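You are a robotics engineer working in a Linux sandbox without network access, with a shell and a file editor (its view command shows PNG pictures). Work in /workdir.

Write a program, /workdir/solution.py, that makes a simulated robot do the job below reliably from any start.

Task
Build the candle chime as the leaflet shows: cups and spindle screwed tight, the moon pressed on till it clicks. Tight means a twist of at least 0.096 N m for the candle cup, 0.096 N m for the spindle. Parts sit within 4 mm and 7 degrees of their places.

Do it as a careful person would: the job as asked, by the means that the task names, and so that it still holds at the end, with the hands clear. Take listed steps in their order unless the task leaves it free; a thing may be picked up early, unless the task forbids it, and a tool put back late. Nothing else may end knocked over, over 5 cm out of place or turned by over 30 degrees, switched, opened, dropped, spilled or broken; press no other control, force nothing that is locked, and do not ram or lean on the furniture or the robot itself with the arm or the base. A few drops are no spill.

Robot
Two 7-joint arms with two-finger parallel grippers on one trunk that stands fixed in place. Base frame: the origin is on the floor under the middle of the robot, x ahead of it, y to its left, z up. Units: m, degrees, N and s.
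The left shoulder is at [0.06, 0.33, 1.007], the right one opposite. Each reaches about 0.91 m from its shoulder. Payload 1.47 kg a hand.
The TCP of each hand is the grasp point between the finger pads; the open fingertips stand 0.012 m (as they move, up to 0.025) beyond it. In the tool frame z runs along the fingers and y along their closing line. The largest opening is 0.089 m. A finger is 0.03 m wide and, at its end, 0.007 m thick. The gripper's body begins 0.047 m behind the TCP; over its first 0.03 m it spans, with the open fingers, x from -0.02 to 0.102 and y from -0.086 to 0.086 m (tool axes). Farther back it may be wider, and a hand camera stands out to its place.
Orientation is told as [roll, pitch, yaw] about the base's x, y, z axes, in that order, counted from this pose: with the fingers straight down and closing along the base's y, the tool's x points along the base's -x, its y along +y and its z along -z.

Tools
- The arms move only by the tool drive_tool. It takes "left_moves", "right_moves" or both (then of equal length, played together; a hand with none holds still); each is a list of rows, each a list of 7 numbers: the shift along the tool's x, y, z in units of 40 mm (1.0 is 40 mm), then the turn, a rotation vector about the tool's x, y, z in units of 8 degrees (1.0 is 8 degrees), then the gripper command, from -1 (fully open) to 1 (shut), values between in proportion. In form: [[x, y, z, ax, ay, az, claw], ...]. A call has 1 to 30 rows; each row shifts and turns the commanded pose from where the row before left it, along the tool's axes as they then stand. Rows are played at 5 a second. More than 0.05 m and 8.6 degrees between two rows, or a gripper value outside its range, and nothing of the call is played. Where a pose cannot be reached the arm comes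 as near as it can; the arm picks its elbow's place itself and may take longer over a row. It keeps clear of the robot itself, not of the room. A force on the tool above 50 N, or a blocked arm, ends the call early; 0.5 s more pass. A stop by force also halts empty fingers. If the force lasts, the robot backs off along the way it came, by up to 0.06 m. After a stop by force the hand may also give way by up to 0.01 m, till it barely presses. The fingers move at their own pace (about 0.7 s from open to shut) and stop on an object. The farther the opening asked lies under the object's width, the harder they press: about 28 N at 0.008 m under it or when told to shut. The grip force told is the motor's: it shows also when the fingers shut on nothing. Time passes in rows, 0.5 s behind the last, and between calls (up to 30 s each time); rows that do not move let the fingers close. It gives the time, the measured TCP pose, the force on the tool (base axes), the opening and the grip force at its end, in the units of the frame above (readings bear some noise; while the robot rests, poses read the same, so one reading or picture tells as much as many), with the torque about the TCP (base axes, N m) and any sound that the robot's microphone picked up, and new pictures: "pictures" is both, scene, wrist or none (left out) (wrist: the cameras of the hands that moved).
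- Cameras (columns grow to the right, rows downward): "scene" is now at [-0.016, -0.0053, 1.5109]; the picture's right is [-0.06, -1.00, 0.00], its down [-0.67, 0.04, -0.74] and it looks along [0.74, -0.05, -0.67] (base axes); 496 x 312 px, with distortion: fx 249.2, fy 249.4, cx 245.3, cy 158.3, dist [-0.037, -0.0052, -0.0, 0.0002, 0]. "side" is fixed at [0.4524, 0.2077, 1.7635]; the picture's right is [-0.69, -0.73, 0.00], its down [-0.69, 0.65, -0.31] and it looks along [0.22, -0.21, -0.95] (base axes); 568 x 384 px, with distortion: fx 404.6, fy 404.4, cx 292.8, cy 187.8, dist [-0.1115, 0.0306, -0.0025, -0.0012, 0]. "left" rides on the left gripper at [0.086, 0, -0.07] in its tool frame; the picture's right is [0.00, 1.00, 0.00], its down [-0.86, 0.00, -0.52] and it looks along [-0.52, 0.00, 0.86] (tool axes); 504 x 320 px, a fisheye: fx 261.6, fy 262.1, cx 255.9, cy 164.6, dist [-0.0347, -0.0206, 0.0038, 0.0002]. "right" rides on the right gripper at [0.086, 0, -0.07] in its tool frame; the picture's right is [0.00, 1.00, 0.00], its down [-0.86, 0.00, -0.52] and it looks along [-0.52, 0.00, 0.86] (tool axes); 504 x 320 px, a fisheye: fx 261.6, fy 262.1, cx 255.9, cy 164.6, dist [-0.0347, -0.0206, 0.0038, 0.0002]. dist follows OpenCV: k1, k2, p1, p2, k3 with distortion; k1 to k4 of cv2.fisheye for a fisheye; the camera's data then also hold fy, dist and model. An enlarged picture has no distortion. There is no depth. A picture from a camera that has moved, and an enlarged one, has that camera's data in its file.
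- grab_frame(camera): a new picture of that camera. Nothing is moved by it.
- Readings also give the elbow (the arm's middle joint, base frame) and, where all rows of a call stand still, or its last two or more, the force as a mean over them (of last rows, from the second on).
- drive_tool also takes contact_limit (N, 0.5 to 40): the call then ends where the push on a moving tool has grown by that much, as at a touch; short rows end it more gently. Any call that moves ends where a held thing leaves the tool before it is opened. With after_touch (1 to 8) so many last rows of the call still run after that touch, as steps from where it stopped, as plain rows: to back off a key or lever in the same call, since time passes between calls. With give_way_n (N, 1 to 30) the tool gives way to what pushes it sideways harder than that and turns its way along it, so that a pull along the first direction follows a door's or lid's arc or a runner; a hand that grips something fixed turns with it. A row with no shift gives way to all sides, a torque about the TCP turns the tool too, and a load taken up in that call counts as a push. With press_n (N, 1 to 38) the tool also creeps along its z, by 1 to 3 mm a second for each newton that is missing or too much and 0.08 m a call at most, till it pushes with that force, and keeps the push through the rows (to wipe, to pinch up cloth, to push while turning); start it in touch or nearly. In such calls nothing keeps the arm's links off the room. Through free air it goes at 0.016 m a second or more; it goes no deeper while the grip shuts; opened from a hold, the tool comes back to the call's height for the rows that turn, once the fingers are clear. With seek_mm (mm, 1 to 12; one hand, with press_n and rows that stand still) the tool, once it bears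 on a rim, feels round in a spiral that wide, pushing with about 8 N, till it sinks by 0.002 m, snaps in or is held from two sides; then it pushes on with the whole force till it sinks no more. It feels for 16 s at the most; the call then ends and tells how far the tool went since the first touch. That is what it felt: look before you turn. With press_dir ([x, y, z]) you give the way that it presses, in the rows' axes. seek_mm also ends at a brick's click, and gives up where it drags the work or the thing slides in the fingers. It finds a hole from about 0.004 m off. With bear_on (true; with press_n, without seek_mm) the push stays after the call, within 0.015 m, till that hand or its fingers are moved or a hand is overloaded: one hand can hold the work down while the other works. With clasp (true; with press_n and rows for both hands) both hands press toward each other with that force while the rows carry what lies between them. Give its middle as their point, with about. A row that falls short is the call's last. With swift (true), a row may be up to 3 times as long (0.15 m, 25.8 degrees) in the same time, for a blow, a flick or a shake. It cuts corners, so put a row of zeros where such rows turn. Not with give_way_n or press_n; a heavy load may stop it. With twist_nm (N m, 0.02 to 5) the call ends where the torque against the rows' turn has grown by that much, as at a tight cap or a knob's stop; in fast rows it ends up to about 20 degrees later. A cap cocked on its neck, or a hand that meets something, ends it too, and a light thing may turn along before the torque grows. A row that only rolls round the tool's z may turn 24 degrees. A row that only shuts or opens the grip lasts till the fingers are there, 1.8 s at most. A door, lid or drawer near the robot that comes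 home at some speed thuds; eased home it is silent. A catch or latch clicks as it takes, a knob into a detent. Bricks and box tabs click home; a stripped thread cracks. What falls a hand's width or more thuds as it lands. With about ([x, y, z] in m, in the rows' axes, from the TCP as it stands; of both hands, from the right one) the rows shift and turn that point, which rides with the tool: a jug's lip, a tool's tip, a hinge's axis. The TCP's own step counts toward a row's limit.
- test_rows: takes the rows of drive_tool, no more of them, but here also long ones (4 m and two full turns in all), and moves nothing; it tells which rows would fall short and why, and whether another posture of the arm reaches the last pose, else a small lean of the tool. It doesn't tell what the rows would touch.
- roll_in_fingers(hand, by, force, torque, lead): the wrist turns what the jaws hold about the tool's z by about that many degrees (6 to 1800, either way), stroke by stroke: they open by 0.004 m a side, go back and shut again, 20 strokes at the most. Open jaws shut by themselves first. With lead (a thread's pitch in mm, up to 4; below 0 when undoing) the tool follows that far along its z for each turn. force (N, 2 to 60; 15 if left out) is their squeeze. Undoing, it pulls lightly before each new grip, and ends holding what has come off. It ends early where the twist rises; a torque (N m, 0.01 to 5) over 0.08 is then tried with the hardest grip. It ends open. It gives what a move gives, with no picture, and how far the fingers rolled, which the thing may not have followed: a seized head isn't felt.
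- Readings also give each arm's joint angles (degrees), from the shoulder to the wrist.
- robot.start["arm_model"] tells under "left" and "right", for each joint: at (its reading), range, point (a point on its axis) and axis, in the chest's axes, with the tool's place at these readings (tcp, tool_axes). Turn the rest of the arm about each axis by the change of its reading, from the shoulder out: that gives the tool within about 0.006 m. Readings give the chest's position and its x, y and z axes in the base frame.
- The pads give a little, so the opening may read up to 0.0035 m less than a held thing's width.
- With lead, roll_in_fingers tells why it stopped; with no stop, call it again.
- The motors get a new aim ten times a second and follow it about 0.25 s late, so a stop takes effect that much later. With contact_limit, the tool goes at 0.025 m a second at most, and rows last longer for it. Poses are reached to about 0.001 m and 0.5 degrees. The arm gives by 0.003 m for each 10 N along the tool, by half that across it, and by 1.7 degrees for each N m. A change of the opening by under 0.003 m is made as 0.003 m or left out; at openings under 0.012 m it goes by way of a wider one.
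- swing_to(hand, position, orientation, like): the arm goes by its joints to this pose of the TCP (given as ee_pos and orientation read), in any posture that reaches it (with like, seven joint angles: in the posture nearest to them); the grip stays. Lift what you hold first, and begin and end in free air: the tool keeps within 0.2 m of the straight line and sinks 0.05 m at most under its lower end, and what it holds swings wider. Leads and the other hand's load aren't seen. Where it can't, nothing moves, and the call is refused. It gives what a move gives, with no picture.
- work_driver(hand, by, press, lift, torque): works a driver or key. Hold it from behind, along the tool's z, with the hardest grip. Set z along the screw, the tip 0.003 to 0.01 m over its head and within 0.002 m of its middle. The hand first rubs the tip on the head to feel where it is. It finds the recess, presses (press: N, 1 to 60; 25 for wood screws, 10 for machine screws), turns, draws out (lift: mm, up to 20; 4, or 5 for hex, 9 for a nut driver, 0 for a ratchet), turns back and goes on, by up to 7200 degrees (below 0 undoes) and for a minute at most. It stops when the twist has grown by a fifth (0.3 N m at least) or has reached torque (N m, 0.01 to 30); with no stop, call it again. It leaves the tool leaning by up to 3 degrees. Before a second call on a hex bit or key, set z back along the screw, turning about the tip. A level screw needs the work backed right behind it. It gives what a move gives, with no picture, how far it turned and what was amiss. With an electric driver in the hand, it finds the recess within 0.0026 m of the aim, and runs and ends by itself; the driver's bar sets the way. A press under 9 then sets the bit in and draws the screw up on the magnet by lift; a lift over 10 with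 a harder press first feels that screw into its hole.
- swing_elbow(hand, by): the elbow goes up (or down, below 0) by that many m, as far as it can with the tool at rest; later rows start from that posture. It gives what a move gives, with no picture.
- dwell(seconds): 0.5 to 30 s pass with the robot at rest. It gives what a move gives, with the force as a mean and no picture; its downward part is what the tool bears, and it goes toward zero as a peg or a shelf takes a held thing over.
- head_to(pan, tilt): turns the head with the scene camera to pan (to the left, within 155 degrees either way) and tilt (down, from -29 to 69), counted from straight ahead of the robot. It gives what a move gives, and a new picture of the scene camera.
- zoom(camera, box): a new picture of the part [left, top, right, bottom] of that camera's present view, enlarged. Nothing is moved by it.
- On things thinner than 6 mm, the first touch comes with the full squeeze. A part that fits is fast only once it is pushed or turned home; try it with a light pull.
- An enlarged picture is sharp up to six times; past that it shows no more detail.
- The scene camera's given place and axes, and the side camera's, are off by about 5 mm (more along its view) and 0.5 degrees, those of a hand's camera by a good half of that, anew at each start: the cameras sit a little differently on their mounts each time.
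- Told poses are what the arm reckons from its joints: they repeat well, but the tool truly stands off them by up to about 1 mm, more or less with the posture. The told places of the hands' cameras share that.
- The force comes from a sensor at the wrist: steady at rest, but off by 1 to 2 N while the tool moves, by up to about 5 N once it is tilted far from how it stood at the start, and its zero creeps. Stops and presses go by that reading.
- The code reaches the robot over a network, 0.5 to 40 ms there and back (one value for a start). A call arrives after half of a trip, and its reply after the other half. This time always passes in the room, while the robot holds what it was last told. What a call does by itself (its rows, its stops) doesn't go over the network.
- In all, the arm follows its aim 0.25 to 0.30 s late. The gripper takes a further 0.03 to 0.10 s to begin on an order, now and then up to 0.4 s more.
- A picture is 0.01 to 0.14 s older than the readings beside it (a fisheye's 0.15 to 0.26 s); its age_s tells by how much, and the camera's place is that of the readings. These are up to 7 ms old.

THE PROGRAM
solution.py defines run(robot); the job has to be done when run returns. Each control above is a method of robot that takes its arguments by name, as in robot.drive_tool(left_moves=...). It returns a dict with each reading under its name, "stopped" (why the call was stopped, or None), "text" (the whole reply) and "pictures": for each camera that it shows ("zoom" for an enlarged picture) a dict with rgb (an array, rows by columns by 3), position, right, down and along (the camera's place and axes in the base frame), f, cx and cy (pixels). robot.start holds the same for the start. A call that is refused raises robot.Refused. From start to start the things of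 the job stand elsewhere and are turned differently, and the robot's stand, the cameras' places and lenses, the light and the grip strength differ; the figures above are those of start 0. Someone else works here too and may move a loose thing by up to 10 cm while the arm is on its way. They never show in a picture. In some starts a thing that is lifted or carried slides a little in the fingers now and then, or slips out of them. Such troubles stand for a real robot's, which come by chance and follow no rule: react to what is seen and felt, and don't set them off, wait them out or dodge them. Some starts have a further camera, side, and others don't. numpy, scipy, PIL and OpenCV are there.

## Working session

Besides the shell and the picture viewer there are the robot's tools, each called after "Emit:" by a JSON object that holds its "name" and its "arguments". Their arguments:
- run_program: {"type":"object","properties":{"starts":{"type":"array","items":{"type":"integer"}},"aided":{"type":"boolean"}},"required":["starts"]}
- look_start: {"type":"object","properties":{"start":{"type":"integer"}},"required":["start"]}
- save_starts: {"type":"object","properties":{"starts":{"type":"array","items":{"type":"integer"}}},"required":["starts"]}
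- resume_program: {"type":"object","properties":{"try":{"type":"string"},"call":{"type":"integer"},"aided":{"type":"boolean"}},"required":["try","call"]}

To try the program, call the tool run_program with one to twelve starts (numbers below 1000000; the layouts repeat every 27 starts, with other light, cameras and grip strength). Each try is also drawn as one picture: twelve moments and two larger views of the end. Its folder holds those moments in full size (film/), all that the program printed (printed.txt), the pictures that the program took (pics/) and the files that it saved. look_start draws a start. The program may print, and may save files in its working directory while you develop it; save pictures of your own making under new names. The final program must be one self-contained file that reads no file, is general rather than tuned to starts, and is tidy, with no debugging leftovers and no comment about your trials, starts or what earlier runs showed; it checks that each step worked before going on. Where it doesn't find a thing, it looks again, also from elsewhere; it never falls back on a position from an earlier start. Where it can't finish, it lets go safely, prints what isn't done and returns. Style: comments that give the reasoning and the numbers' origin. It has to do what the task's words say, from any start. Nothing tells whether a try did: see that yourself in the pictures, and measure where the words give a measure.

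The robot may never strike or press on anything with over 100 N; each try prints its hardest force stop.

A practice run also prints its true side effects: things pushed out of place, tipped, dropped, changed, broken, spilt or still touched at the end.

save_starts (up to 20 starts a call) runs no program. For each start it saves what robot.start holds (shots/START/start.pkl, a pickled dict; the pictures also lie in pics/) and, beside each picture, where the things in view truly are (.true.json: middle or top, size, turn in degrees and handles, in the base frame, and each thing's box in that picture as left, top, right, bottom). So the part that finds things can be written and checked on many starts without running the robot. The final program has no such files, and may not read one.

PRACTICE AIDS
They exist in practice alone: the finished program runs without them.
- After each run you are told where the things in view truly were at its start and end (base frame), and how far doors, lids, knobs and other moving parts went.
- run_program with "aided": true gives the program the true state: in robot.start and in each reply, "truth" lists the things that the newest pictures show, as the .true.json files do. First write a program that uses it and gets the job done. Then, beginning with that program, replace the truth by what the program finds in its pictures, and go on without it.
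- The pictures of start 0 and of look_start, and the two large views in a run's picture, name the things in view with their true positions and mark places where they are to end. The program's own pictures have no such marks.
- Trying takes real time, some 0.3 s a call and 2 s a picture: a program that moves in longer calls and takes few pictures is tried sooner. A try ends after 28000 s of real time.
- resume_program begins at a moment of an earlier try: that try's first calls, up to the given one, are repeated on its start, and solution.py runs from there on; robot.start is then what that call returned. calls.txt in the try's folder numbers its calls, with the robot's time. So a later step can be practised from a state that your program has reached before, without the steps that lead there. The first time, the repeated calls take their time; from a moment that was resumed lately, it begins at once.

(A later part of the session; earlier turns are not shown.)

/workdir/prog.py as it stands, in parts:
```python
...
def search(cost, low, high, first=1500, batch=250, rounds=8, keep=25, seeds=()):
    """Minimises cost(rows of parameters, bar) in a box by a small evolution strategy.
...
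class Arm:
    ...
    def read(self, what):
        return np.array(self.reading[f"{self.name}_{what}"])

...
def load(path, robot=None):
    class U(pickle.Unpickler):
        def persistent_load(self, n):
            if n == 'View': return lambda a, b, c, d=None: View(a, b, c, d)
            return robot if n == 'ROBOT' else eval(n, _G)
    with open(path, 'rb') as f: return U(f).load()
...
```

```bash
cd /workdir; grep -c "leant" runs/02[457]_*/log.txt | tr '\n' ' '; echo; python3 - <<'EOF'
import re,glob,numpy as np
for f in sorted(glob.glob('runs/02[57]_*/log.txt')):
    L=open(f).read().split('\n'); step=''; out=[]; neg=[]
    for i,l in enumerate(L):
        if l.startswith('## ===='): step=' '.join(l.split()[2:4])
        m=re.match(r"(\d+) swing_elbow \{'hand': '(\w+)', 'by': ([\d.]+)",l)
        if m and float(m[3])>0.07:
            j=re.search(r' j (\[[^]]*\])',L[i-1]); z=re.search(r' p \[([^]]*)\]',L[i-1])
            out.append(f"   {m[1]} {step} {m[2][0]} {float(m[3]):.2f} {j and j[1]} z {z and z[1].split(',')[2]}")
        m=re.match(r"(\d+) t .* j (\[[^]]*\])",l)
        if m and eval(m[2])[5]<10: neg.append((int(m[1]),eval(m[2])[5]))
    print(f[5:16],'j6<10:',neg); print('\n'.join(out))
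EOF
python3 - <<'EOF'
import pickle
s=pickle.load(open('/workdir/shots/0/start.pkl','rb'))
print(s['arm_model']['right']['range'])
EOF
```

```text
runs/024_start12/log.txt:4 runs/024_start13/log.txt:0 runs/024_start3/log.txt:0 runs/024_start4/log.txt:0 runs/025_start12/log.txt:0 runs/025_start13/log.txt:0 runs/025_start3/log.txt:0 runs/025_start4/log.txt:0 runs/027_start27/log.txt:4 runs/027_start28/log.txt:0 runs/027_start29/log.txt:0 runs/027_start32/log.txt:1 
025_start12 j6<10: []
   467 fit candle l 0.11 [-35, 84, 75, 77, -5, 43, -88] z  0.8722
   487 fit candle l 0.07 [80, 58, -56, 122, -62, 40, 150] z  0.8051
025_start13 j6<10: [(330, 5)]
   331 fit bell r 0.14 [71, 86, -65, 85, 50, 5, 35] z  0.8166
   481 fit candle r 0.20 [-24, 98, 77, 92, -40, 13, -62] z  0.8189
   510 fit candle l 0.16 [108, 93, -74, 94, -11, 13, 111] z  0.8061
   810 fit moon r 0.11 [59, 65, -64, 109, 25, 18, 38] z  0.8218
   908 press moon l 0.09 [90, 67, -80, 83, -55, 12, 121] z  1.0676
025_start3/ j6<10: [(811, -7)]
   812 press moon l 0.19 [96, 80, -94, 105, -23, -7, 102] z  1.0676
025_start4/ j6<10: []
   338 fit bell r 0.08 [-27, 73, 61, 80, -12, 20, -8] z  0.844
   714 fit striker r 0.13 [69, 66, -82, 98, 36, 63, 66] z  0.8976
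027_start27 j6<10: [(693, -18), (695, -39), (697, -39), (698, -10), (699, -10), (700, -12), (1128, -11)]
   674 fit candle l 0.10 [-28, 80, 72, 78, -8, 35, -82] z  0.8702
   694 fit candle r 0.17 [-4, 94, 78, 90, 1, -18, -91] z  0.8358
   703 fit candle r 0.16 [-36, 101, 93, 68, -28, 58, -82] z  0.8788
   715 fit candle r 0.14 [86, 86, -72, 93, -8, 48, 106] z  0.8481
   752 fit candle r 0.07 [-34, 72, 63, 80, 11, 42, -95] z  0.869
   1129 press moon l 0.20 [95, 81, -93, 106, -12, -11, 92] z  1.0671
027_start28 j6<10: []
   498 fit candle l 0.08 [-27, 76, 66, 78, 13, 36, -97] z  0.873
   721 fit striker r 0.13 [67, 67, -83, 95, 37, 67, 68] z  0.898
   1019 press moon l 0.10 [94, 58, -82, 96, -90, 12, 149] z  1.0688
027_start29 j6<10: []
   493 fit candle l 0.11 [71, 85, -66, 86, -9, 59, 111] z  0.8079
027_start32 j6<10: []
   333 fit bell r 0.07 [-28, 75, 58, 77, -20, 20, -59] z  0.8147
   477 fit candle l 0.08 [-25, 77, 68, 74, -5, 39, -82] z  0.8671
[[-175.0, 175.0], [-116.0, 118.0], [-175.0, 175.0], [-3.0, 181.0], [-175.0, 175.0], [-95.0, 178.0], [-175.0, 175.0]]
```

```bash
cd /workdir; wc -l src/*.py; cat build.sh; cat src/d_arm.py
```

```text
   231 src/a_geometry.py
   145 src/b_kit.py
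   423 src/c_vision.py
   321 src/d_arm.py
   308 src/e_world.py
   221 src/f_plan.py
   678 src/g_job.py
  2327 total
#!/bin/bash
# build.sh [experiment file]: prog.py = the program + harness; solution.py = that + the experiment, or the program alone
cd /workdir; cat src/[a-z]_*.py dev.py > prog.py
cat src/[a-z]_*.py | grep -v '^ *note(' > final.py
if [ -n "$1" ]; then cat prog.py "$1" > solution.py; else cp final.py solution.py; fi


# ---------------------------------------------------------------------- arms

WIDEST = 89             # mm: the grippers' largest opening
ROW = (0.04, 8)         # drive_tool's units of shift and turn; also the longest row used here
SETTLE = 3              # rows that stand still before a picture: the arm is 0.3 s late, the picture 0.26 s old
STAND_OFF = 55 * MM     # from here the hand's camera sees a part past the fingertips
UPPER_ARM, FOREARM, WRIST_OFFSET, HAND_LENGTH = 0.2977, 0.3512, 0.076, 0.247    # from robot.start["arm_model"]
FOREARM_KINK = 12.75    # the forearm's own axis lies this far under the line from elbow to wrist
OPEN_FINGERS = Mesh(*[box(14.7, 3.9, -25.6, 11.8, (-0.5, y)) for y in (-48.5, 48.5)])   # in the tool's frame
CORNERS = grid((0, 1), (0, 1), (0, 1))
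CUBE = Mesh(box(0.5, 0.5, 0, 1, (0.5, 0.5))).triangles / MM


def tool_axes(heading, lean):
    """The tool with its x (the camera's side) at this bearing and its fingers leaned that way from straight down."""
    return turn(x=180, y=-lean, z=heading)


def fingertip(opening):
    """How far the fingertips stand beyond the TCP (mm): they swing on links of 55 mm, from 12 when open to 25."""
    return np.sqrt(55 ** 2 - (opening / 2 - 8.8) ** 2) - 30


def hand_boxes(opening):
    """The hand as boxes (low and high corner, in the tool's frame) that count on both sides of y = 0.

    The sizes come from the gripper's description and from pictures that one hand took of the other.
    """
    h, t = opening / 2, fingertip(opening)
    boxes = [(-15, h, t - 11, 15, h + 7.5, t), (-15, h, t - 43, 15, h + 14, t - 11),                    # finger
             (-14, h + 3, t - 72, 14, h + 22, t - 43), (-8, h + 20, t - 72, 8, h + 34, t - 50),         # its root
             (-8, 35, t - 83 - 0.44 * h, 8, 54 + 0.76 * h, t - 61),                                     # its links
             (-23, -54, -62, 34, 54, -47), (-29, -54, -90, 37, 54, -62), (-38, -54, -165, 40, 54, -90),  # body
             (-58, -20, -122, -30, 20, -81), (-48, -48, -300, 48, 48, -165),                            # plug, wrist
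             (73, -15, -104, 115, 15, -62), (38, -6, -128, 80, 6, -95)]                                 # camera
    zero = 0 * vector(h)    # gives every corner the shape of a stack of openings
    return np.stack([np.stack([vector(*b[:3]) + zero, vector(*b[3:]) + zero], -2) for b in boxes], -3) * MM


def solids(bodies):
    """Every box of the bodies, mirror images too, as a pose that also stretches the unit cube to it."""
    stretched = []
    for T, boxes in bodies:
        for low, high in boxes:
            for y in {low[1], -high[1]}:
                stretched.append(T @ pose((low[0], y, low[2]), np.diag(high - low)))
    return np.array(stretched)


def filling(bodies, step=12 * MM):
    """Points that fill the bodies."""
    return np.concatenate([apply(S, grid(*(np.linspace(0, 1, 2 + int(side / step)) for side in length(S[:3, :3].T))))
                           for S in solids(bodies)])


def gaps(T, boxes, points):
    """For each pose of a body, how far each point lies outside its boxes (below 0 inside), along the freest axis."""
    columns = np.c_[points, np.ones(len(points))].T.astype(np.float32)      # single precision, for speed
    x, y, z = np.moveaxis(inverse(T)[:, :3].astype(np.float32) @ columns, 1, 0)
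    y, nearest = np.abs(y), np.inf
    middles, halves = (np.moveaxis(v, (-2, -1), (0, 1))[..., None].astype(np.float32)
                       for v in (boxes.mean(-2), np.ptp(boxes, axis=-2) / 2))
    for m, h in zip(middles, halves):
        outside = np.maximum(np.maximum(abs(x - m[0]) - h[0], abs(y - m[1]) - h[1]), abs(z - m[2]) - h[2])
        nearest = np.minimum(nearest, outside)
    return nearest


class Space:
    """What a hand must keep clear of: the ground, and balls that are smallest near the places of work."""

    def __init__(self, ground, points, places):
        def cells(p):
            far = length(p[:, None] - np.array(places)).min(1)
            return np.select([far < 0.03, far < 0.07, far < 0.15], [2, 4, 8], 16) * MM

        self.ground = ground or (lambda p: np.full(p.shape[:-1], -1.0))
        # The ground itself needs no balls, except along its steps.
        points = points[points[:, 2] > self.ground(points[:, None] + around(0, 3 * MM)).min(1) + 0.5 * MM]
        self.points = thinned(points, cells(points))
        self.radii, self.tree = (0.6 * cells(self.points)).astype(np.float32), KDTree(self.points)

    def clearance(self, arm, T, opening, laden=True):
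        """For each of a stack of tool poses, the least gap of hand, forearm and load to anything; exact up to 40 mm."""
        least, opening = np.full(len(T), np.inf), np.broadcast_to(opening, len(T))
        for i in range(0, len(T), 32):
            rows = slice(i, i + 32)
            for frames, boxes in arm.bodies(T[rows], opening[rows])[:2 + laden]:
                corners = boxes[..., CORNERS, (0, 1, 2)].reshape(boxes.shape[:-3] + (-1, 3))
                corners = apply(frames, np.concatenate([corners, corners * (1, -1, 1)], -2))
                near = ((self.points > corners.min((0, 1)) - 0.05) & (self.points < corners.max((0, 1)) + 0.05)).all(1)
                least[rows] = np.min([least[rows], (corners[..., 2] - self.ground(corners)).min(1),
                                      (gaps(frames, boxes, self.points[near]) - self.radii[near]).min(1, initial=1)], 0)
        return least

    def room(self, points):
        """The gap from each point to the nearest ball."""
        distance, nearest = self.tree.query(points)
        return distance - self.radii[nearest]

    def blocked(self, eyes, target, near):
        """Per eye, the degrees by which a ball reaches into the cone of sight. Balls near the target don't count."""
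        distance = length(self.points - target)
        rays, distance = unit(self.points - target)[distance > near], distance[distance > near]
        off = np.arccos(np.clip(unit(eyes - target) @ rays.T, -1, 1)) / DEG
        return ((12 - off) * (distance < length(eyes - target)[:, None])).max(1, initial=0)


class Arm:
    def __init__(self, robot, name):
        self.robot, self.name, self.reading = robot, name, robot.start
        self.shoulder = np.add(robot.start["arm_model"][name]["point"][1], robot.start["chest position"])
        self.aim, self.opening = self.told, WIDEST      # what the arm was last told to do
        self.camera = Camera(robot, name, self.told)
        self.plan = None                                # set while the fingers are round a part
        self.trail = self.aim[None]                     # the corners of its last way through free air
        self.load = None                                # the carried thing; its first link is where the tool stands
        self.heard = ""                                 # the sounds during its moves

    def read(self, what):
        return np.array(self.reading[f"{self.name}_{what}"])

    @property
    def told(self):
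        return move(*self.read("ee_pos")) @ turn(*self.read("orientation")) @ turn(y=180)

    @property
    def width(self):
        return self.read("width") / MM

    @property
    def holds(self):
        """Whether the fingers read the planned width, less what the pads give: up to 3.5 mm, little on thin things."""
        width = self.plan.grip.width
        return max(width - 4, width / 3) < self.width < width + 2

    @property
    def flipped(self):
        """Whether the upper arm has tipped over backward; then the first joint's stop lies amid the work."""
        return self.read("joint angles")[1] < 0

    @property
    def in_hand(self):
        """The load's pose in the tool's frame."""
        return inverse(self.load.links[0].pose) @ self.load.pose

    @property
    def home(self):
        """Over the table's near side, too high to hide anything on it from the head's camera."""
        return move(0.59, 1.2 * self.shoulder[1], self.shoulder[2] + 0.04) @ tool_axes(0, 0)

    def links(self, T):
        """Elbow, wrist, the forearm's axis and the wrist offset's direction, with the elbow up as the arm keeps it."""
        z = T[..., :3, 2]
        flange = T[..., :3, 3] - HAND_LENGTH * z
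        axis = flange - self.shoulder
        for _ in range(4):
            offset = unit(axis - dot(axis, z)[..., None] * z)
            wrist = flange - WRIST_OFFSET * offset
            span, out = length(wrist - self.shoulder)[..., None], unit(wrist - self.shoulder)
            up = unit(UP - out * out[..., 2:])
            rise = np.arccos(np.clip((UPPER_ARM ** 2 + span ** 2 - FOREARM ** 2) / (2 * UPPER_ARM * span), -1, 1))
            elbow = self.shoulder + UPPER_ARM * (np.cos(rise) * out + np.sin(rise) * up)
            fall = np.arcsin(np.clip(UPPER_ARM * np.sin(rise) / FOREARM, -1, 1)) + FOREARM_KINK * DEG
            axis = np.cos(fall) * out - np.sin(fall) * up
        return elbow, wrist, axis, offset

    def strain(self, T):
        """0 where the arm reaches the pose with ease, 1 at the edge of what it can follow, more beyond.

        The edges: the arm nearly stretched (0.649 m) or folded, the upper arm nearly upright or the wrist
        nearly straight (there joints spin wildly), and the two rolling joints near their stops at 175 degrees.
        """
        elbow, wrist, axis, offset = self.links(T)
        z, span = T[..., :3, 2], length(wrist - self.shoulder)
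        forward = dot(elbow - self.shoulder, unit((wrist - self.shoulder) * (1, 1, 0)))
        bend = angle(axis, z)
        forearm_roll = angle_about(axis, np.cross(UP, wrist - self.shoulder), np.cross(axis, z))
        hand_roll = angle_about(z, offset, T[..., :3, 0])
        return np.max([0 * span, (span - 0.585) / 0.04, (0.3 - span) / 0.05, (0.06 - forward) / 0.05,
                       (40 - bend) / 18, (bend - 130) / 20,
                       (abs(forearm_roll) - 125) / 30, (abs(hand_roll) - 140) / 22], 0)

    def bodies(self, T, opening):
        """Hand, forearm and load as pairs of pose and boxes."""
        elbow, wrist, *_ = self.links(T)
        along = unit(elbow - wrist)
        across = unit(np.cross(UP, along))
        bodies = [(T, hand_boxes(opening)),
                  (pose(wrist, np.stack([along, across, np.cross(along, across)], -1)),
                   np.array([[(-0.05, -0.05, -0.05), (FOREARM, 0.05, 0.05)]]))]
        if self.load:
            half = np.ptp(self.load.mesh.skin, axis=0) / 2
            bodies.append((T @ self.in_hand @ pose(self.load.mesh.middle), np.array([[-half, half]])))
        return bodies

    def play(self, poses=(), rest=0, **limits):
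        """Drives through the poses, then stands still for some rows. Tells whether it got to the last one."""
        poses = np.array([self.aim, *poses])
        poses = np.concatenate([poses, np.repeat(poses[-1:], rest, 0)])
        poses[:, :3, 3] = poses[:, :3, 3].round(4)      # as the robot does after each row; else small steps get lost
        steps = inverse(poses[:-1]) @ poses[1:]
        claw = np.full(len(steps), 1 - 2 * self.opening / WIDEST)
        rows = np.c_[steps[:, :3, 3] / ROW[0], rotvec(steps) / DEG / ROW[1], claw]
        for i in range(0, len(rows), 30):       # the most that a call takes
            self.reading = self.robot.drive_tool(**{f"{self.name}_moves": rows[i:i + 30].tolist()}, **limits)
            self.aim = poses[min(i + 30, len(rows))]
            self.heard += str(self.reading.get("heard") or "")
            distance, twist = apart(self.aim, self.told)
            short = self.reading["stopped"] or distance > 4 * MM or twist > 2   # four times the arm's usual miss
            if short:
                self.aim = self.told
            if self.load and not self.holds:
                kind, self.load = self.load.kind, None
                raise Trouble(f"the {kind.name} has left the fingers")
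            if short:
                return False
        return True

    def slide(self, goal, step=ROW[0], rest=0, **limits):
        """A straight move; its speed is five steps a second."""
        return self.play(line(self.aim, goal, step), rest, **limits)

    def set_fingers(self, opening, then=(), **limits):
        """Moves the fingers and, once they are there, drives through the poses."""
        self.opening = float(opening)
        return self.play([self.aim, *then], **limits)

    def reach(self, plan, thing):
        """From standing off, puts the open fingers round the thing."""
        self.plan, goal = plan, thing.pose @ plan.hold
        self.slide(goal @ move(z=-0.85 * STAND_OFF))
        # A touch in the last 3 mm, on the ground or on a shoulder of the part, still leaves a good grip.
        if not self.slide(goal, 4 * MM, contact_limit=5) and apart(self.told, goal)[0] > 3 * MM:
            raise Trouble(f"the fingers are stopped on their way to the {thing.kind.name}")

    def squeeze(self, then=(), **limits):
        """Shuts the fingers on the part; the full force comes 8 mm under its width."""
        self.set_fingers(max(0, self.plan.grip.width - 9), then, **limits)
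        if not self.holds:
            raise Trouble(f"the fingers shut to {self.width:.0f} mm instead of {self.plan.grip.width:.0f}")

    def carry(self, kind):
        """Counts the part as riding with the tool. It can slip about the middle of where the pads bear."""
        pads = pose(apply(inverse(self.plan.hold), self.plan.centre[None])[0])
        self.load = Thing(kind, [Link(self.told), Link(pads), Link(inverse(self.plan.hold @ pads))])

    def withdraw(self):
        """Opens the fingers and draws them back from the part."""
        opening, self.plan, self.load = self.plan.opening, None, None
        self.set_fingers(opening, line(self.aim, self.aim @ move(z=-STAND_OFF), 10 * MM), rest=SETTLE)

    def feel(self, point, after=()):
        """The force on the tool at rest, and its torque about the point, after driving through some poses."""
        self.play(after, rest=3)
        force = self.read("mean force")
        return force, self.read("torque") + np.cross(self.told[:3, 3] - point, force)

    def swing_home(self):
        """Goes home by the joints, into the posture that the strain is reckoned for. Needs free air on the way."""
        self.reading = self.robot.swing_to(hand=self.name, position=self.home[:3, 3].tolist(), orientation=[0, 0, 180],
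                                           like=[-8, 20, 0, 85, 0, 75, -8])
        self.aim = self.told

    def raise_elbow(self):
        """Long moves let the elbow drift aside, where the joints' stops are not where the strain expects them."""
        rise = self.links(self.aim)[0][2] - self.read("elbow")[2]
        if rise > 0.02:
            self.reading = self.robot.swing_elbow(hand=self.name, by=float(rise))
            self.aim = self.told
            self.play(rest=SETTLE)

    def route(self, goal, space, count):
        """The corners of the quickest free way to the goal among so many random poses, by a lazily checked road map."""
        ends, opening = np.array([self.aim, goal]), self.width
        between = line(*ends, 0.005, 1)
        between = between[RANDOM.integers(len(between), size=count)]
        between[1::3, :3, :3] = tool_axes(*RANDOM.uniform((-130, 0), (130, 30), (count // 3, 2)).T)[:, :3, :3]
        between[2::3] = between[2::3] @ turn(*RANDOM.normal(0, 30, (3, count // 3)))
        between = pose(RANDOM.uniform((-0.2, -0.1, -0.02), (0.03, 0.1, 0.16), (count, 3))) @ between
        # The narrow places are at the ends, so more poses lie round them, turned much as they are.
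        near = shift(RANDOM.normal((0, 0, -0.03, 0, 0, 0), leeway(45, 6), (count // 2, 6)))
        near = ends[np.arange(count // 2) % 2] @ near
        aside = [*grid((-0.07, 0, 0.07), (-0.07, 0, 0.07), (0.01,)), *(d * UP for d in (0.03, 0.08, 0.15))]
        nodes = np.concatenate([ends, self.trail, *(pose(step) @ ends for step in aside),
                                *(ends @ move(z=-d) for d in (0.04, 0.1)), between, near])
        at_ends = space.clearance(self, ends, opening), np.maximum(self.strain(ends), 1)

        def penalty(poses):
            """A gap of 20 mm is wanted, since the arm cuts corners; near the ends, only as much as they leave."""
            distance, twist = apart(poses[:, None], ends)
            away = distance + twist * DEG * 0.05
            wanted = np.minimum((at_ends[0] + 0.15 * away).min(1), 20 * MM)
            gap = space.clearance(self, poses, opening)
            bearable = (at_ends[1] - 3 * away).max(1).clip(1) + 0.05
            fatal = (gap < np.minimum(wanted - MM, 3 * MM)) | (self.strain(poses) > bearable)
            # A load stays over the table and low, so that a slip is a short fall onto the mat.
            risk = (np.maximum(min(*ends[:, 0, 3], self.home[0, 3]) - poses[:, 0, 3], 0)
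                    + np.maximum(poses[:, 2, 3] - ends[:, 2, 3].max(), 0) / 4)
            return (np.maximum(wanted - gap, 0) / (6 * MM)) ** 2 + bool(self.load) * (risk / 0.02) ** 2 + 1e4 * fatal

        nodes = nodes[(penalty(nodes) < 1e4) | (np.arange(len(nodes)) < 2)]
        distance, twist = apart(nodes[:, None], nodes)
        costs, checked = np.maximum(distance / ROW[0], twist / ROW[1]) + 2, set()      # in rows; two for each corner
        while True:
            totals, previous = dijkstra(costs, indices=1, return_predecessors=True)
            path = [0]
            while path[-1] != 1:
                path.append(previous[path[-1]])
            unchecked = [edge for edge in itertools.pairwise(path) if edge not in checked]
            if totals[0] >= 1e4:
                return None
            if not unchecked:
                return nodes[path[1:]]
            i, j = unchecked[0]
            poses = line(nodes[i], nodes[j], 0.012, 5)
            blocked = penalty(poses[::5]).max() >= 1e4      # a first glance spares most of the work
            costs[i, j] = costs[j, i] = costs[i, j] + (1e4 if blocked else penalty(poses).sum())
            checked |= {(i, j), (j, i)}
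```

```bash
cd /workdir; cat src/e_world.py
```

```text
# --------------------------------------------------------------------- world

SEEN = 0.3      # the least share of a thing's outline on edges for it to count as there; a mirroring bell gives 0.4
CLEARLY_SEEN = 0.5      # a true fit gives 0.6 to 0.9, a part's pose that is some mm off 0.45 at most
POSE_ERROR = leeway(0.5, 0.08)  # how far a tool stands off its told pose: up to 1 mm, by the robot's description


class World:
    """The robot, and all that it knows of the table."""

    def __init__(self, robot):
        self.robot, self.arms = robot, [Arm(robot, "left"), Arm(robot, "right")]
        self.head_stand = camera_pose(robot.start["pictures"]["scene"])
        self.head = Camera(robot, "scene", self.head_stand)
        self.base, self.tray, self.table = None, None, 0.0
        self.built, self.loose, self.stands, self.clutter = [], [], [], np.zeros((0, 3))
        self.surveyed, self.refuted = False, []

    def other(self, arm):
        return self.arms[arm is self.arms[0]]

    @property
    def things(self):
        return [thing for thing in (self.base, *self.built, *self.stands, *self.loose) if thing]

    def ground(self, points):
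        """The height of table, mat or base plate under the points.

        The leaflet stands behind the tray and walls may stand beside it: there the ground counts as rising steeply.
        """
        height = np.full(points.shape[:-1], self.table)
        if self.tray:
            beyond = abs(apply(inverse(self.tray.pose), points)[..., :2]) - TRAY_HALF
            height += MAT_HEIGHT * (beyond < 0).all(-1)
            behind = (beyond[..., 0] - 0.03) * (points[..., 0] > self.tray.pose[0, 3])
            beside = np.minimum(beyond[..., 1] - 0.2, abs(points[..., 1]) - 0.52)
            height += 7 * np.maximum(behind, 0) + 20 * np.maximum(beside, 0)
        if self.base:
            height += PLATE[1] * (length(points[..., :2] - self.base.pose[:2, 3]) < PLATE[0])
        return height

    def space(self, places, arm=None, without=(), extra=()):
        """The obstacles round the places; with an arm named, the other arm is one of them."""
        things = [thing for thing in (self.tray, *self.things) if thing and thing not in without]
        points = [self.clutter, *extra, *(thing.skin for thing in things)]
        if arm:
            other = self.other(arm)
            points.append(filling(other.bodies(other.aim, other.width)))
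        return Space(self.ground, np.concatenate(points), places)

    def screens(self):
        """The hands' triangles."""
        boxes = solids([(arm.told, hand_boxes(arm.width)) for arm in self.arms])
        return apply(boxes[:, None], CUBE).reshape(-1, 3, 3)

    def shoot(self, arm, points, stand=None):
        """A picture of the points from the arm's camera or, with no arm, from the head's."""
        if arm is None:
            return self.head.shoot(Link(self.head_stand), points, self.screens())
        return arm.camera.shoot(stand or Link(arm.told), points, self.screens())

    def travel(self, arm, goal, rest=SETTLE):
        """Takes the tool to the goal through free air. If the other arm bars the way, that goes home first."""
        other = self.other(arm)
        for count in (60, 120, 120, 240):
            if arm.flipped and self.drive(arm, arm.home, count, 0):
                arm.swing_home()
            distance, twist = apart(arm.told, goal)
            if distance < 1.5 * MM and twist < 1:
                return
            if self.drive(arm, goal, count, rest):
                return
            note(self.robot, 'no way', arm.name, count, arm.reading['stopped'])
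            if count > 60 and not other.plan and apart(other.aim, other.home)[0] > 0.01:
                self.drive(other, other.home, count, 0)
        raise Trouble(f"the {arm.name} hand finds no free way ({arm.reading['stopped']})")

    def drive(self, arm, goal, count, rest):
        """Searches a way among so many poses and follows it; tells whether the tool got to the goal."""
        corners = arm.route(goal, self.space([arm.aim[:3, 3], goal[:3, 3]], arm), count)
        if corners is None:
            return False
        arm.trail = np.array([arm.aim, *corners])
        # A row that stands still at each corner lets the arm catch up.
        arrived = arm.play([T for a, b in itertools.pairwise(arm.trail) for T in (*line(a, b, *ROW), b)][:-1], rest)
        arm.raise_elbow()
        arm.aim = arm.told
        return arrived

    def viewpoint(self, arm, target, space, wish, near=0.03):
        """A free tool pose whose camera sees the target, as the wish (a cost of tool pose and eye) likes best."""
        def tool(rows):
            heading, lean, tilt, down, aside, distance = rows.T
            T = tool_axes(heading, lean) @ turn(x=tilt)
            eye = target - (T @ turn(x=aside, y=-down))[:, :3, 2] * distance[:, None]
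            return pose(eye - T[:, :3, :3] @ arm.camera.pose[:3, 3]) @ T, eye

        def cost(rows, bar):
            T, eye = tool(rows)
            distance, twist = apart(T, arm.aim)
            strain = arm.strain(T)
            total = wish(T, eye) + strain ** 2 + 100 * np.maximum(strain - 0.9, 0) + distance + twist / 200
            open_ = total < min(bar, 15)
            gap = space.clearance(arm, T[open_], arm.width)
            total[open_] += np.maximum(25 * MM - gap, 0) / MM + space.blocked(eye[open_], target, near) / 3
            return total + 100 * ~open_

        # The camera looks 31 degrees off the tool's z; from 12 to 40 the fingers are out of the way.
        rows, value = search(cost, (-180, -60, -60, 12, -25, 0.13), (180, 80, 60, 40, 25, 0.5))
        if value > 15:
            raise Trouble(f"the {arm.name} camera finds no view")
        return tool(rows[None])[0][0]

    def go_home(self, arm):
        self.travel(arm, arm.home, rest=0)

    def find_base(self):
        """Finds the base's round plate with the head camera, at whatever height its size tells."""
        for pan in (0, 25, -25):
            self.head_stand = camera_pose(self.robot.head_to(pan=pan, tilt=47)["pictures"]["scene"])
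            spots = grid(np.arange(0.4, 1, 0.008), np.arange(-0.5, 0.5, 0.008), np.arange(0.6, 0.95, 0.03))
            view = self.shoot(None, spots[::97])
            pieces = view.outline(BASE.mesh, pose(spots.mean(0)), None, 50)
            scores = [view.agreement(BASE.mesh, pieces, pose(some), 2).mean(1) for some in np.array_split(spots, 50)]
            base = Thing(BASE, [Link(pose(spots[np.concatenate(scores).argmax()]))])
            adjust([base], [view], {base.links[0]: leeway(50)})
            view = self.shoot(None, around(base.middle, 0.11))
            adjust([base], [view], {base.links[0]: leeway(50)}, width=8)
            scan_spin(base, [view], 45)
            if adjust([base], [view], {base.links[0]: leeway(20, (0, 0, 5))})[0][0] > 0.4:
                self.base, self.table = base, base.pose[2, 3] - MAT_HEIGHT
                base.links[0].accept()
                return
        raise Trouble("the chime's base is not to be seen")

    def calibrate_hand(self, arm):
        """Finds where the hand's camera truly sits from where it sees the open fingers, and gives views of the base."""
        base, views = self.base, []
        ahead = bearing(base.middle - arm.shoulder)
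        for heading, lean in ((-100, 35), (0, 20), (100, 10)):
            axes = tool_axes(ahead + heading * np.sign(ahead), lean)

            def wish(T, eye):
                return apart(T, axes)[1] / 10 + 20 * length(eye - base.middle)

            self.travel(arm, self.viewpoint(arm, base.middle, self.space([base.middle], arm), wish, near=0.2))
            views.append(self.shoot(arm, around(base.middle, 0.105)))
            if len(views) == 1:
                fingers = Thing(None, [Link(arm.told)], OPEN_FINGERS)
                tips = apply(arm.told, around(0, (0.02, 0.055, 0.015)))
                view = arm.camera.shoot(Link(arm.told), tips, np.zeros((0, 3, 3)))
                if locate(fingers, [view], leeway(10)) < 0.25:
                    raise Trouble(f"the {arm.name} camera does not see its fingers")
                arm.camera.mount.nominal = inverse(fingers.pose) @ arm.told @ arm.camera.mount.pose
                views[0].update()
                locate(base, views, leeway(30, (0, 0, 1)))
        self.go_home(arm)
        return views

    def calibrate(self):
        """Finds base and tray, and with them how the three cameras truly sit on their mounts."""
        self.find_base()
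        base, seen_by_head = self.base, self.base.pose
        # Till the table has been looked at, all that is up to 0.15 m over it counts as taken.
        self.clutter = base.middle + grid(np.arange(-0.2, 0.3, 0.02), np.arange(-0.5, 0.5, 0.02), [0.15])
        views = [view for arm in self.arms for view in self.calibrate_hand(arm)]
        # Only with the right mounts do views from a differently turned hand agree on the base.
        leeways = {base.links[0]: leeway(5, (0, 0, 2)), **{arm.camera.mount: leeway(0.5, 0.4) for arm in self.arms},
                   **{view.links[0]: POSE_ERROR for view in views}}
        if adjust([base], views, leeways, width=10)[0][0] < 0.4:
            raise Trouble("the cameras do not agree on the base")
        for link in leeways:
            link.accept()
        self.table = base.pose[2, 3] - MAT_HEIGHT
        self.head.mount.nominal = inverse(self.head_stand) @ base.pose @ inverse(seen_by_head) @ self.head_stand

    def overview(self):
        """Pictures of the tray and the table round it: three from the head, and two from above with each hand."""
        middle = (self.tray or self.base).pose[:3, 3]
        for arm in self.arms:
            self.go_home(arm)
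        views = [self.shoot(None, around(middle + (-0.02, y, 0), (0.22, 0.1, 0))) for y in (0.26, 0, -0.26)]
        for arm in self.arms:
            for y in (0.35, 0.12):
                # A little elsewhere each time, so that what was hidden once comes into view.
                y += RANDOM.uniform(-0.08, 0.04) * bool(self.tray)
                target = middle + (-0.01, np.sign(arm.shoulder[1]) * y, 0)

                # From this height and lean the table's depth just fits between the fingers and the picture's top.
                def wish(T, eye):
                    return 40 * length(eye - target - 0.48 * UP) + apart(T, tool_axes(0, 18))[1] / 8

                self.travel(arm, self.viewpoint(arm, target, self.space([target], arm), wish, near=0.2))
                views.append(self.shoot(arm, around(target, (0.21, 0.17, 0))))
            self.go_home(arm)
        return views

    def spots(self, step):
        """Places on the ground where a part may lie: the tray, and the table in front and beside."""
        x, y = TRAY_HALF
        spots = grid(np.arange(-x - 0.06, x + 0.02, step), np.arange(-y - 0.16, y + 0.16, step), [0])
        spots = apply(self.tray.pose, spots)
        spots[:, 2] = self.ground(spots)
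        return spots

    def find_tray(self, views):
        """Finds the tray under the base; learns by it the head camera's mount and how each camera sees colours."""
        by_hands = [view for view in views if self.head.mount not in view.links]
        tray = Thing(TRAY, [Link(pose(self.base.pose[:3, 3]))])
        if locate(tray, by_hands, leeway((120, 120, 0), (0, 0, 5)), [self.base]) < 0.4:
            raise Trouble("the tray is not to be seen")
        adjust([tray, self.base], views, {tray.links[0]: leeway((3, 3, 0), (0, 0, 0.5)), self.head.mount: leeway(10, 1),
                                          **{view.links[0]: POSE_ERROR for view in by_hands}}, width=8)
        self.tray = tray
        spots = self.spots(0.01)
        for camera in (self.head, *(arm.camera for arm in self.arms)):
            own = [view for view in views if camera.mount in view.links]
            for name, height in (("table", 0), ("mat", MAT_HEIGHT), ("brass", MAT_HEIGHT + PLATE[1])):
                points = spots[abs(spots[:, 2] - self.table - height) < MM]
                seen = [sample(view.chroma, view.pixels(points))[view.shows(view.pixels(points))] for view in own]
                camera.palette[name] = np.median(np.concatenate(seen), 0)
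            # The kit's other colours are measured against its brass, so that a colour cast drops out.
            brass = camera.palette["brass"]
            camera.palette.update(silver=brass - (0.19, 0.58), wood=brass - (0.02, 0.38))

    def take_stock(self, views):
        """Finds all that is not built in. What is still seen where it was needs no search."""
        def there(thing):
            others = [other for other in self.things if other is not thing]
            return likeness(thing.kind, thing.pose[None], views, 2 * MM, others)[0] > LIKELY

        def explain(thing):
            for view in views:
                view.explain(thing.triangles)

        def found(thing, among):
            among.append(thing)
            explain(thing)

        spots, slotted = self.spots(0.004), [kind for kind, _ in SLOTS.values()]
        self.stands = [stand for stand in self.stands if stand.kind is None or there(stand)]
        # A part stays on its own holder; the slots of the stands are looked at anew.
        self.loose = [thing for thing in self.loose if (thing.kind not in slotted if thing.sunk else there(thing))]
        for view in views:
            view.explain(view.screens_of([thing for thing in self.things if thing.kind not in SLOTS]))
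        for kind, (held_kind, slots) in SLOTS.items():
            stand = next((stand for stand in self.stands if stand.kind is kind), None)
            if stand is None:
                stand = seek(kind, views, spots[spots[:, 2] > self.table], self.things)
                if stand is None:
                    raise Trouble(f"the {kind.name} is not to be seen")
                self.stands.append(stand)
            for x in slots:
                thing = Thing(held_kind, [Link(stand.pose @ move(x * MM, 0, held_kind.raised * MM))])
                thing.sunk = held_kind.sunk
                if held_kind.period:
                    scan_spin(thing, views, held_kind.period / 2, [stand])
                # By its outline alone, since the stars mirror the wood.
                if adjust([thing], views, {thing.links[0]: slack(thing, 1)}, 2, self.things)[0][0] > 0.5:
                    found(thing, self.loose)
            explain(stand)
        for kind, count in COUNTS.items():
            for _ in range(count - sum(thing.kind is kind for thing in self.things)):
                thing = seek(kind, views, spots, self.things, self.refuted)
                if thing is None:
                    break
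                found(thing, self.loose)
                T = thing.pose
                raised = T[2, 3] - self.ground(T[None, :3, 3])[0]
                if kind.holder and angle(T[:3, 2], UP) < 20 and raised > (kind.raised - 4) * MM:
                    thing.sunk = kind.sunk
                    found(Thing(None, [Link(T)], kind.holder), self.stands)

        # What is left that is neither table nor mat, such as a cloth, counts as a heap 60 mm high.
        spots = self.spots(0.008) + 0.025 * UP
        pixels = [view.pixels(spots) for view in views]
        seen = sum(sample(view.free, p) for view, p in zip(views, pixels))
        odd = sum(sample(view.free * (1 - view.paint["table"] - view.paint["wood"] - view.paint["mat"]), p)
                  for view, p in zip(views, pixels))
        spots = spots[(odd > np.maximum(1.5, 0.7 * seen)) & (spots[:, 0] > self.tray.pose[0, 3] - TRAY_HALF[0])]
        self.clutter = np.concatenate([spots + height * UP for height in (-0.015, 0, 0.015, 0.03)])

    def follow_tray(self, views):
        """Tray and base stand loose too: each may have been pushed a little, or moved by 10 cm with all on it."""
        base, tray, near = self.base, Thing(TRAY, [Link(self.tray.pose)]), leeway((4, 4, 0), (0, 0, 3))
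        elsewhere = locate(tray, views, leeway((110, 110, 0), (0, 0, 5)), self.things)
        if elsewhere > locate(self.tray, views, near / 2, self.things) + 0.1:
            for thing in (base, *self.stands, *self.loose):
                thing.links[0].nominal = tray.pose @ inverse(self.tray.pose) @ thing.links[0].nominal
            self.tray = tray
        if locate(base, views, near, self.built) < SEEN:
            locate(base, views, leeway((110, 110, 0)))
            scan_spin(base, views, 45, self.built)
            if locate(base, views, near, self.built) < SEEN:
                raise Trouble("the base is not to be seen")

    def survey(self):
        """Looks over the whole table, unless nothing unforeseen has happened since the last time."""
        if self.surveyed:
            return
        views = self.overview()
        if self.tray is None:
            self.find_tray(views)
        self.follow_tray(views)
        self.take_stock(views)
        self.surveyed = True
```

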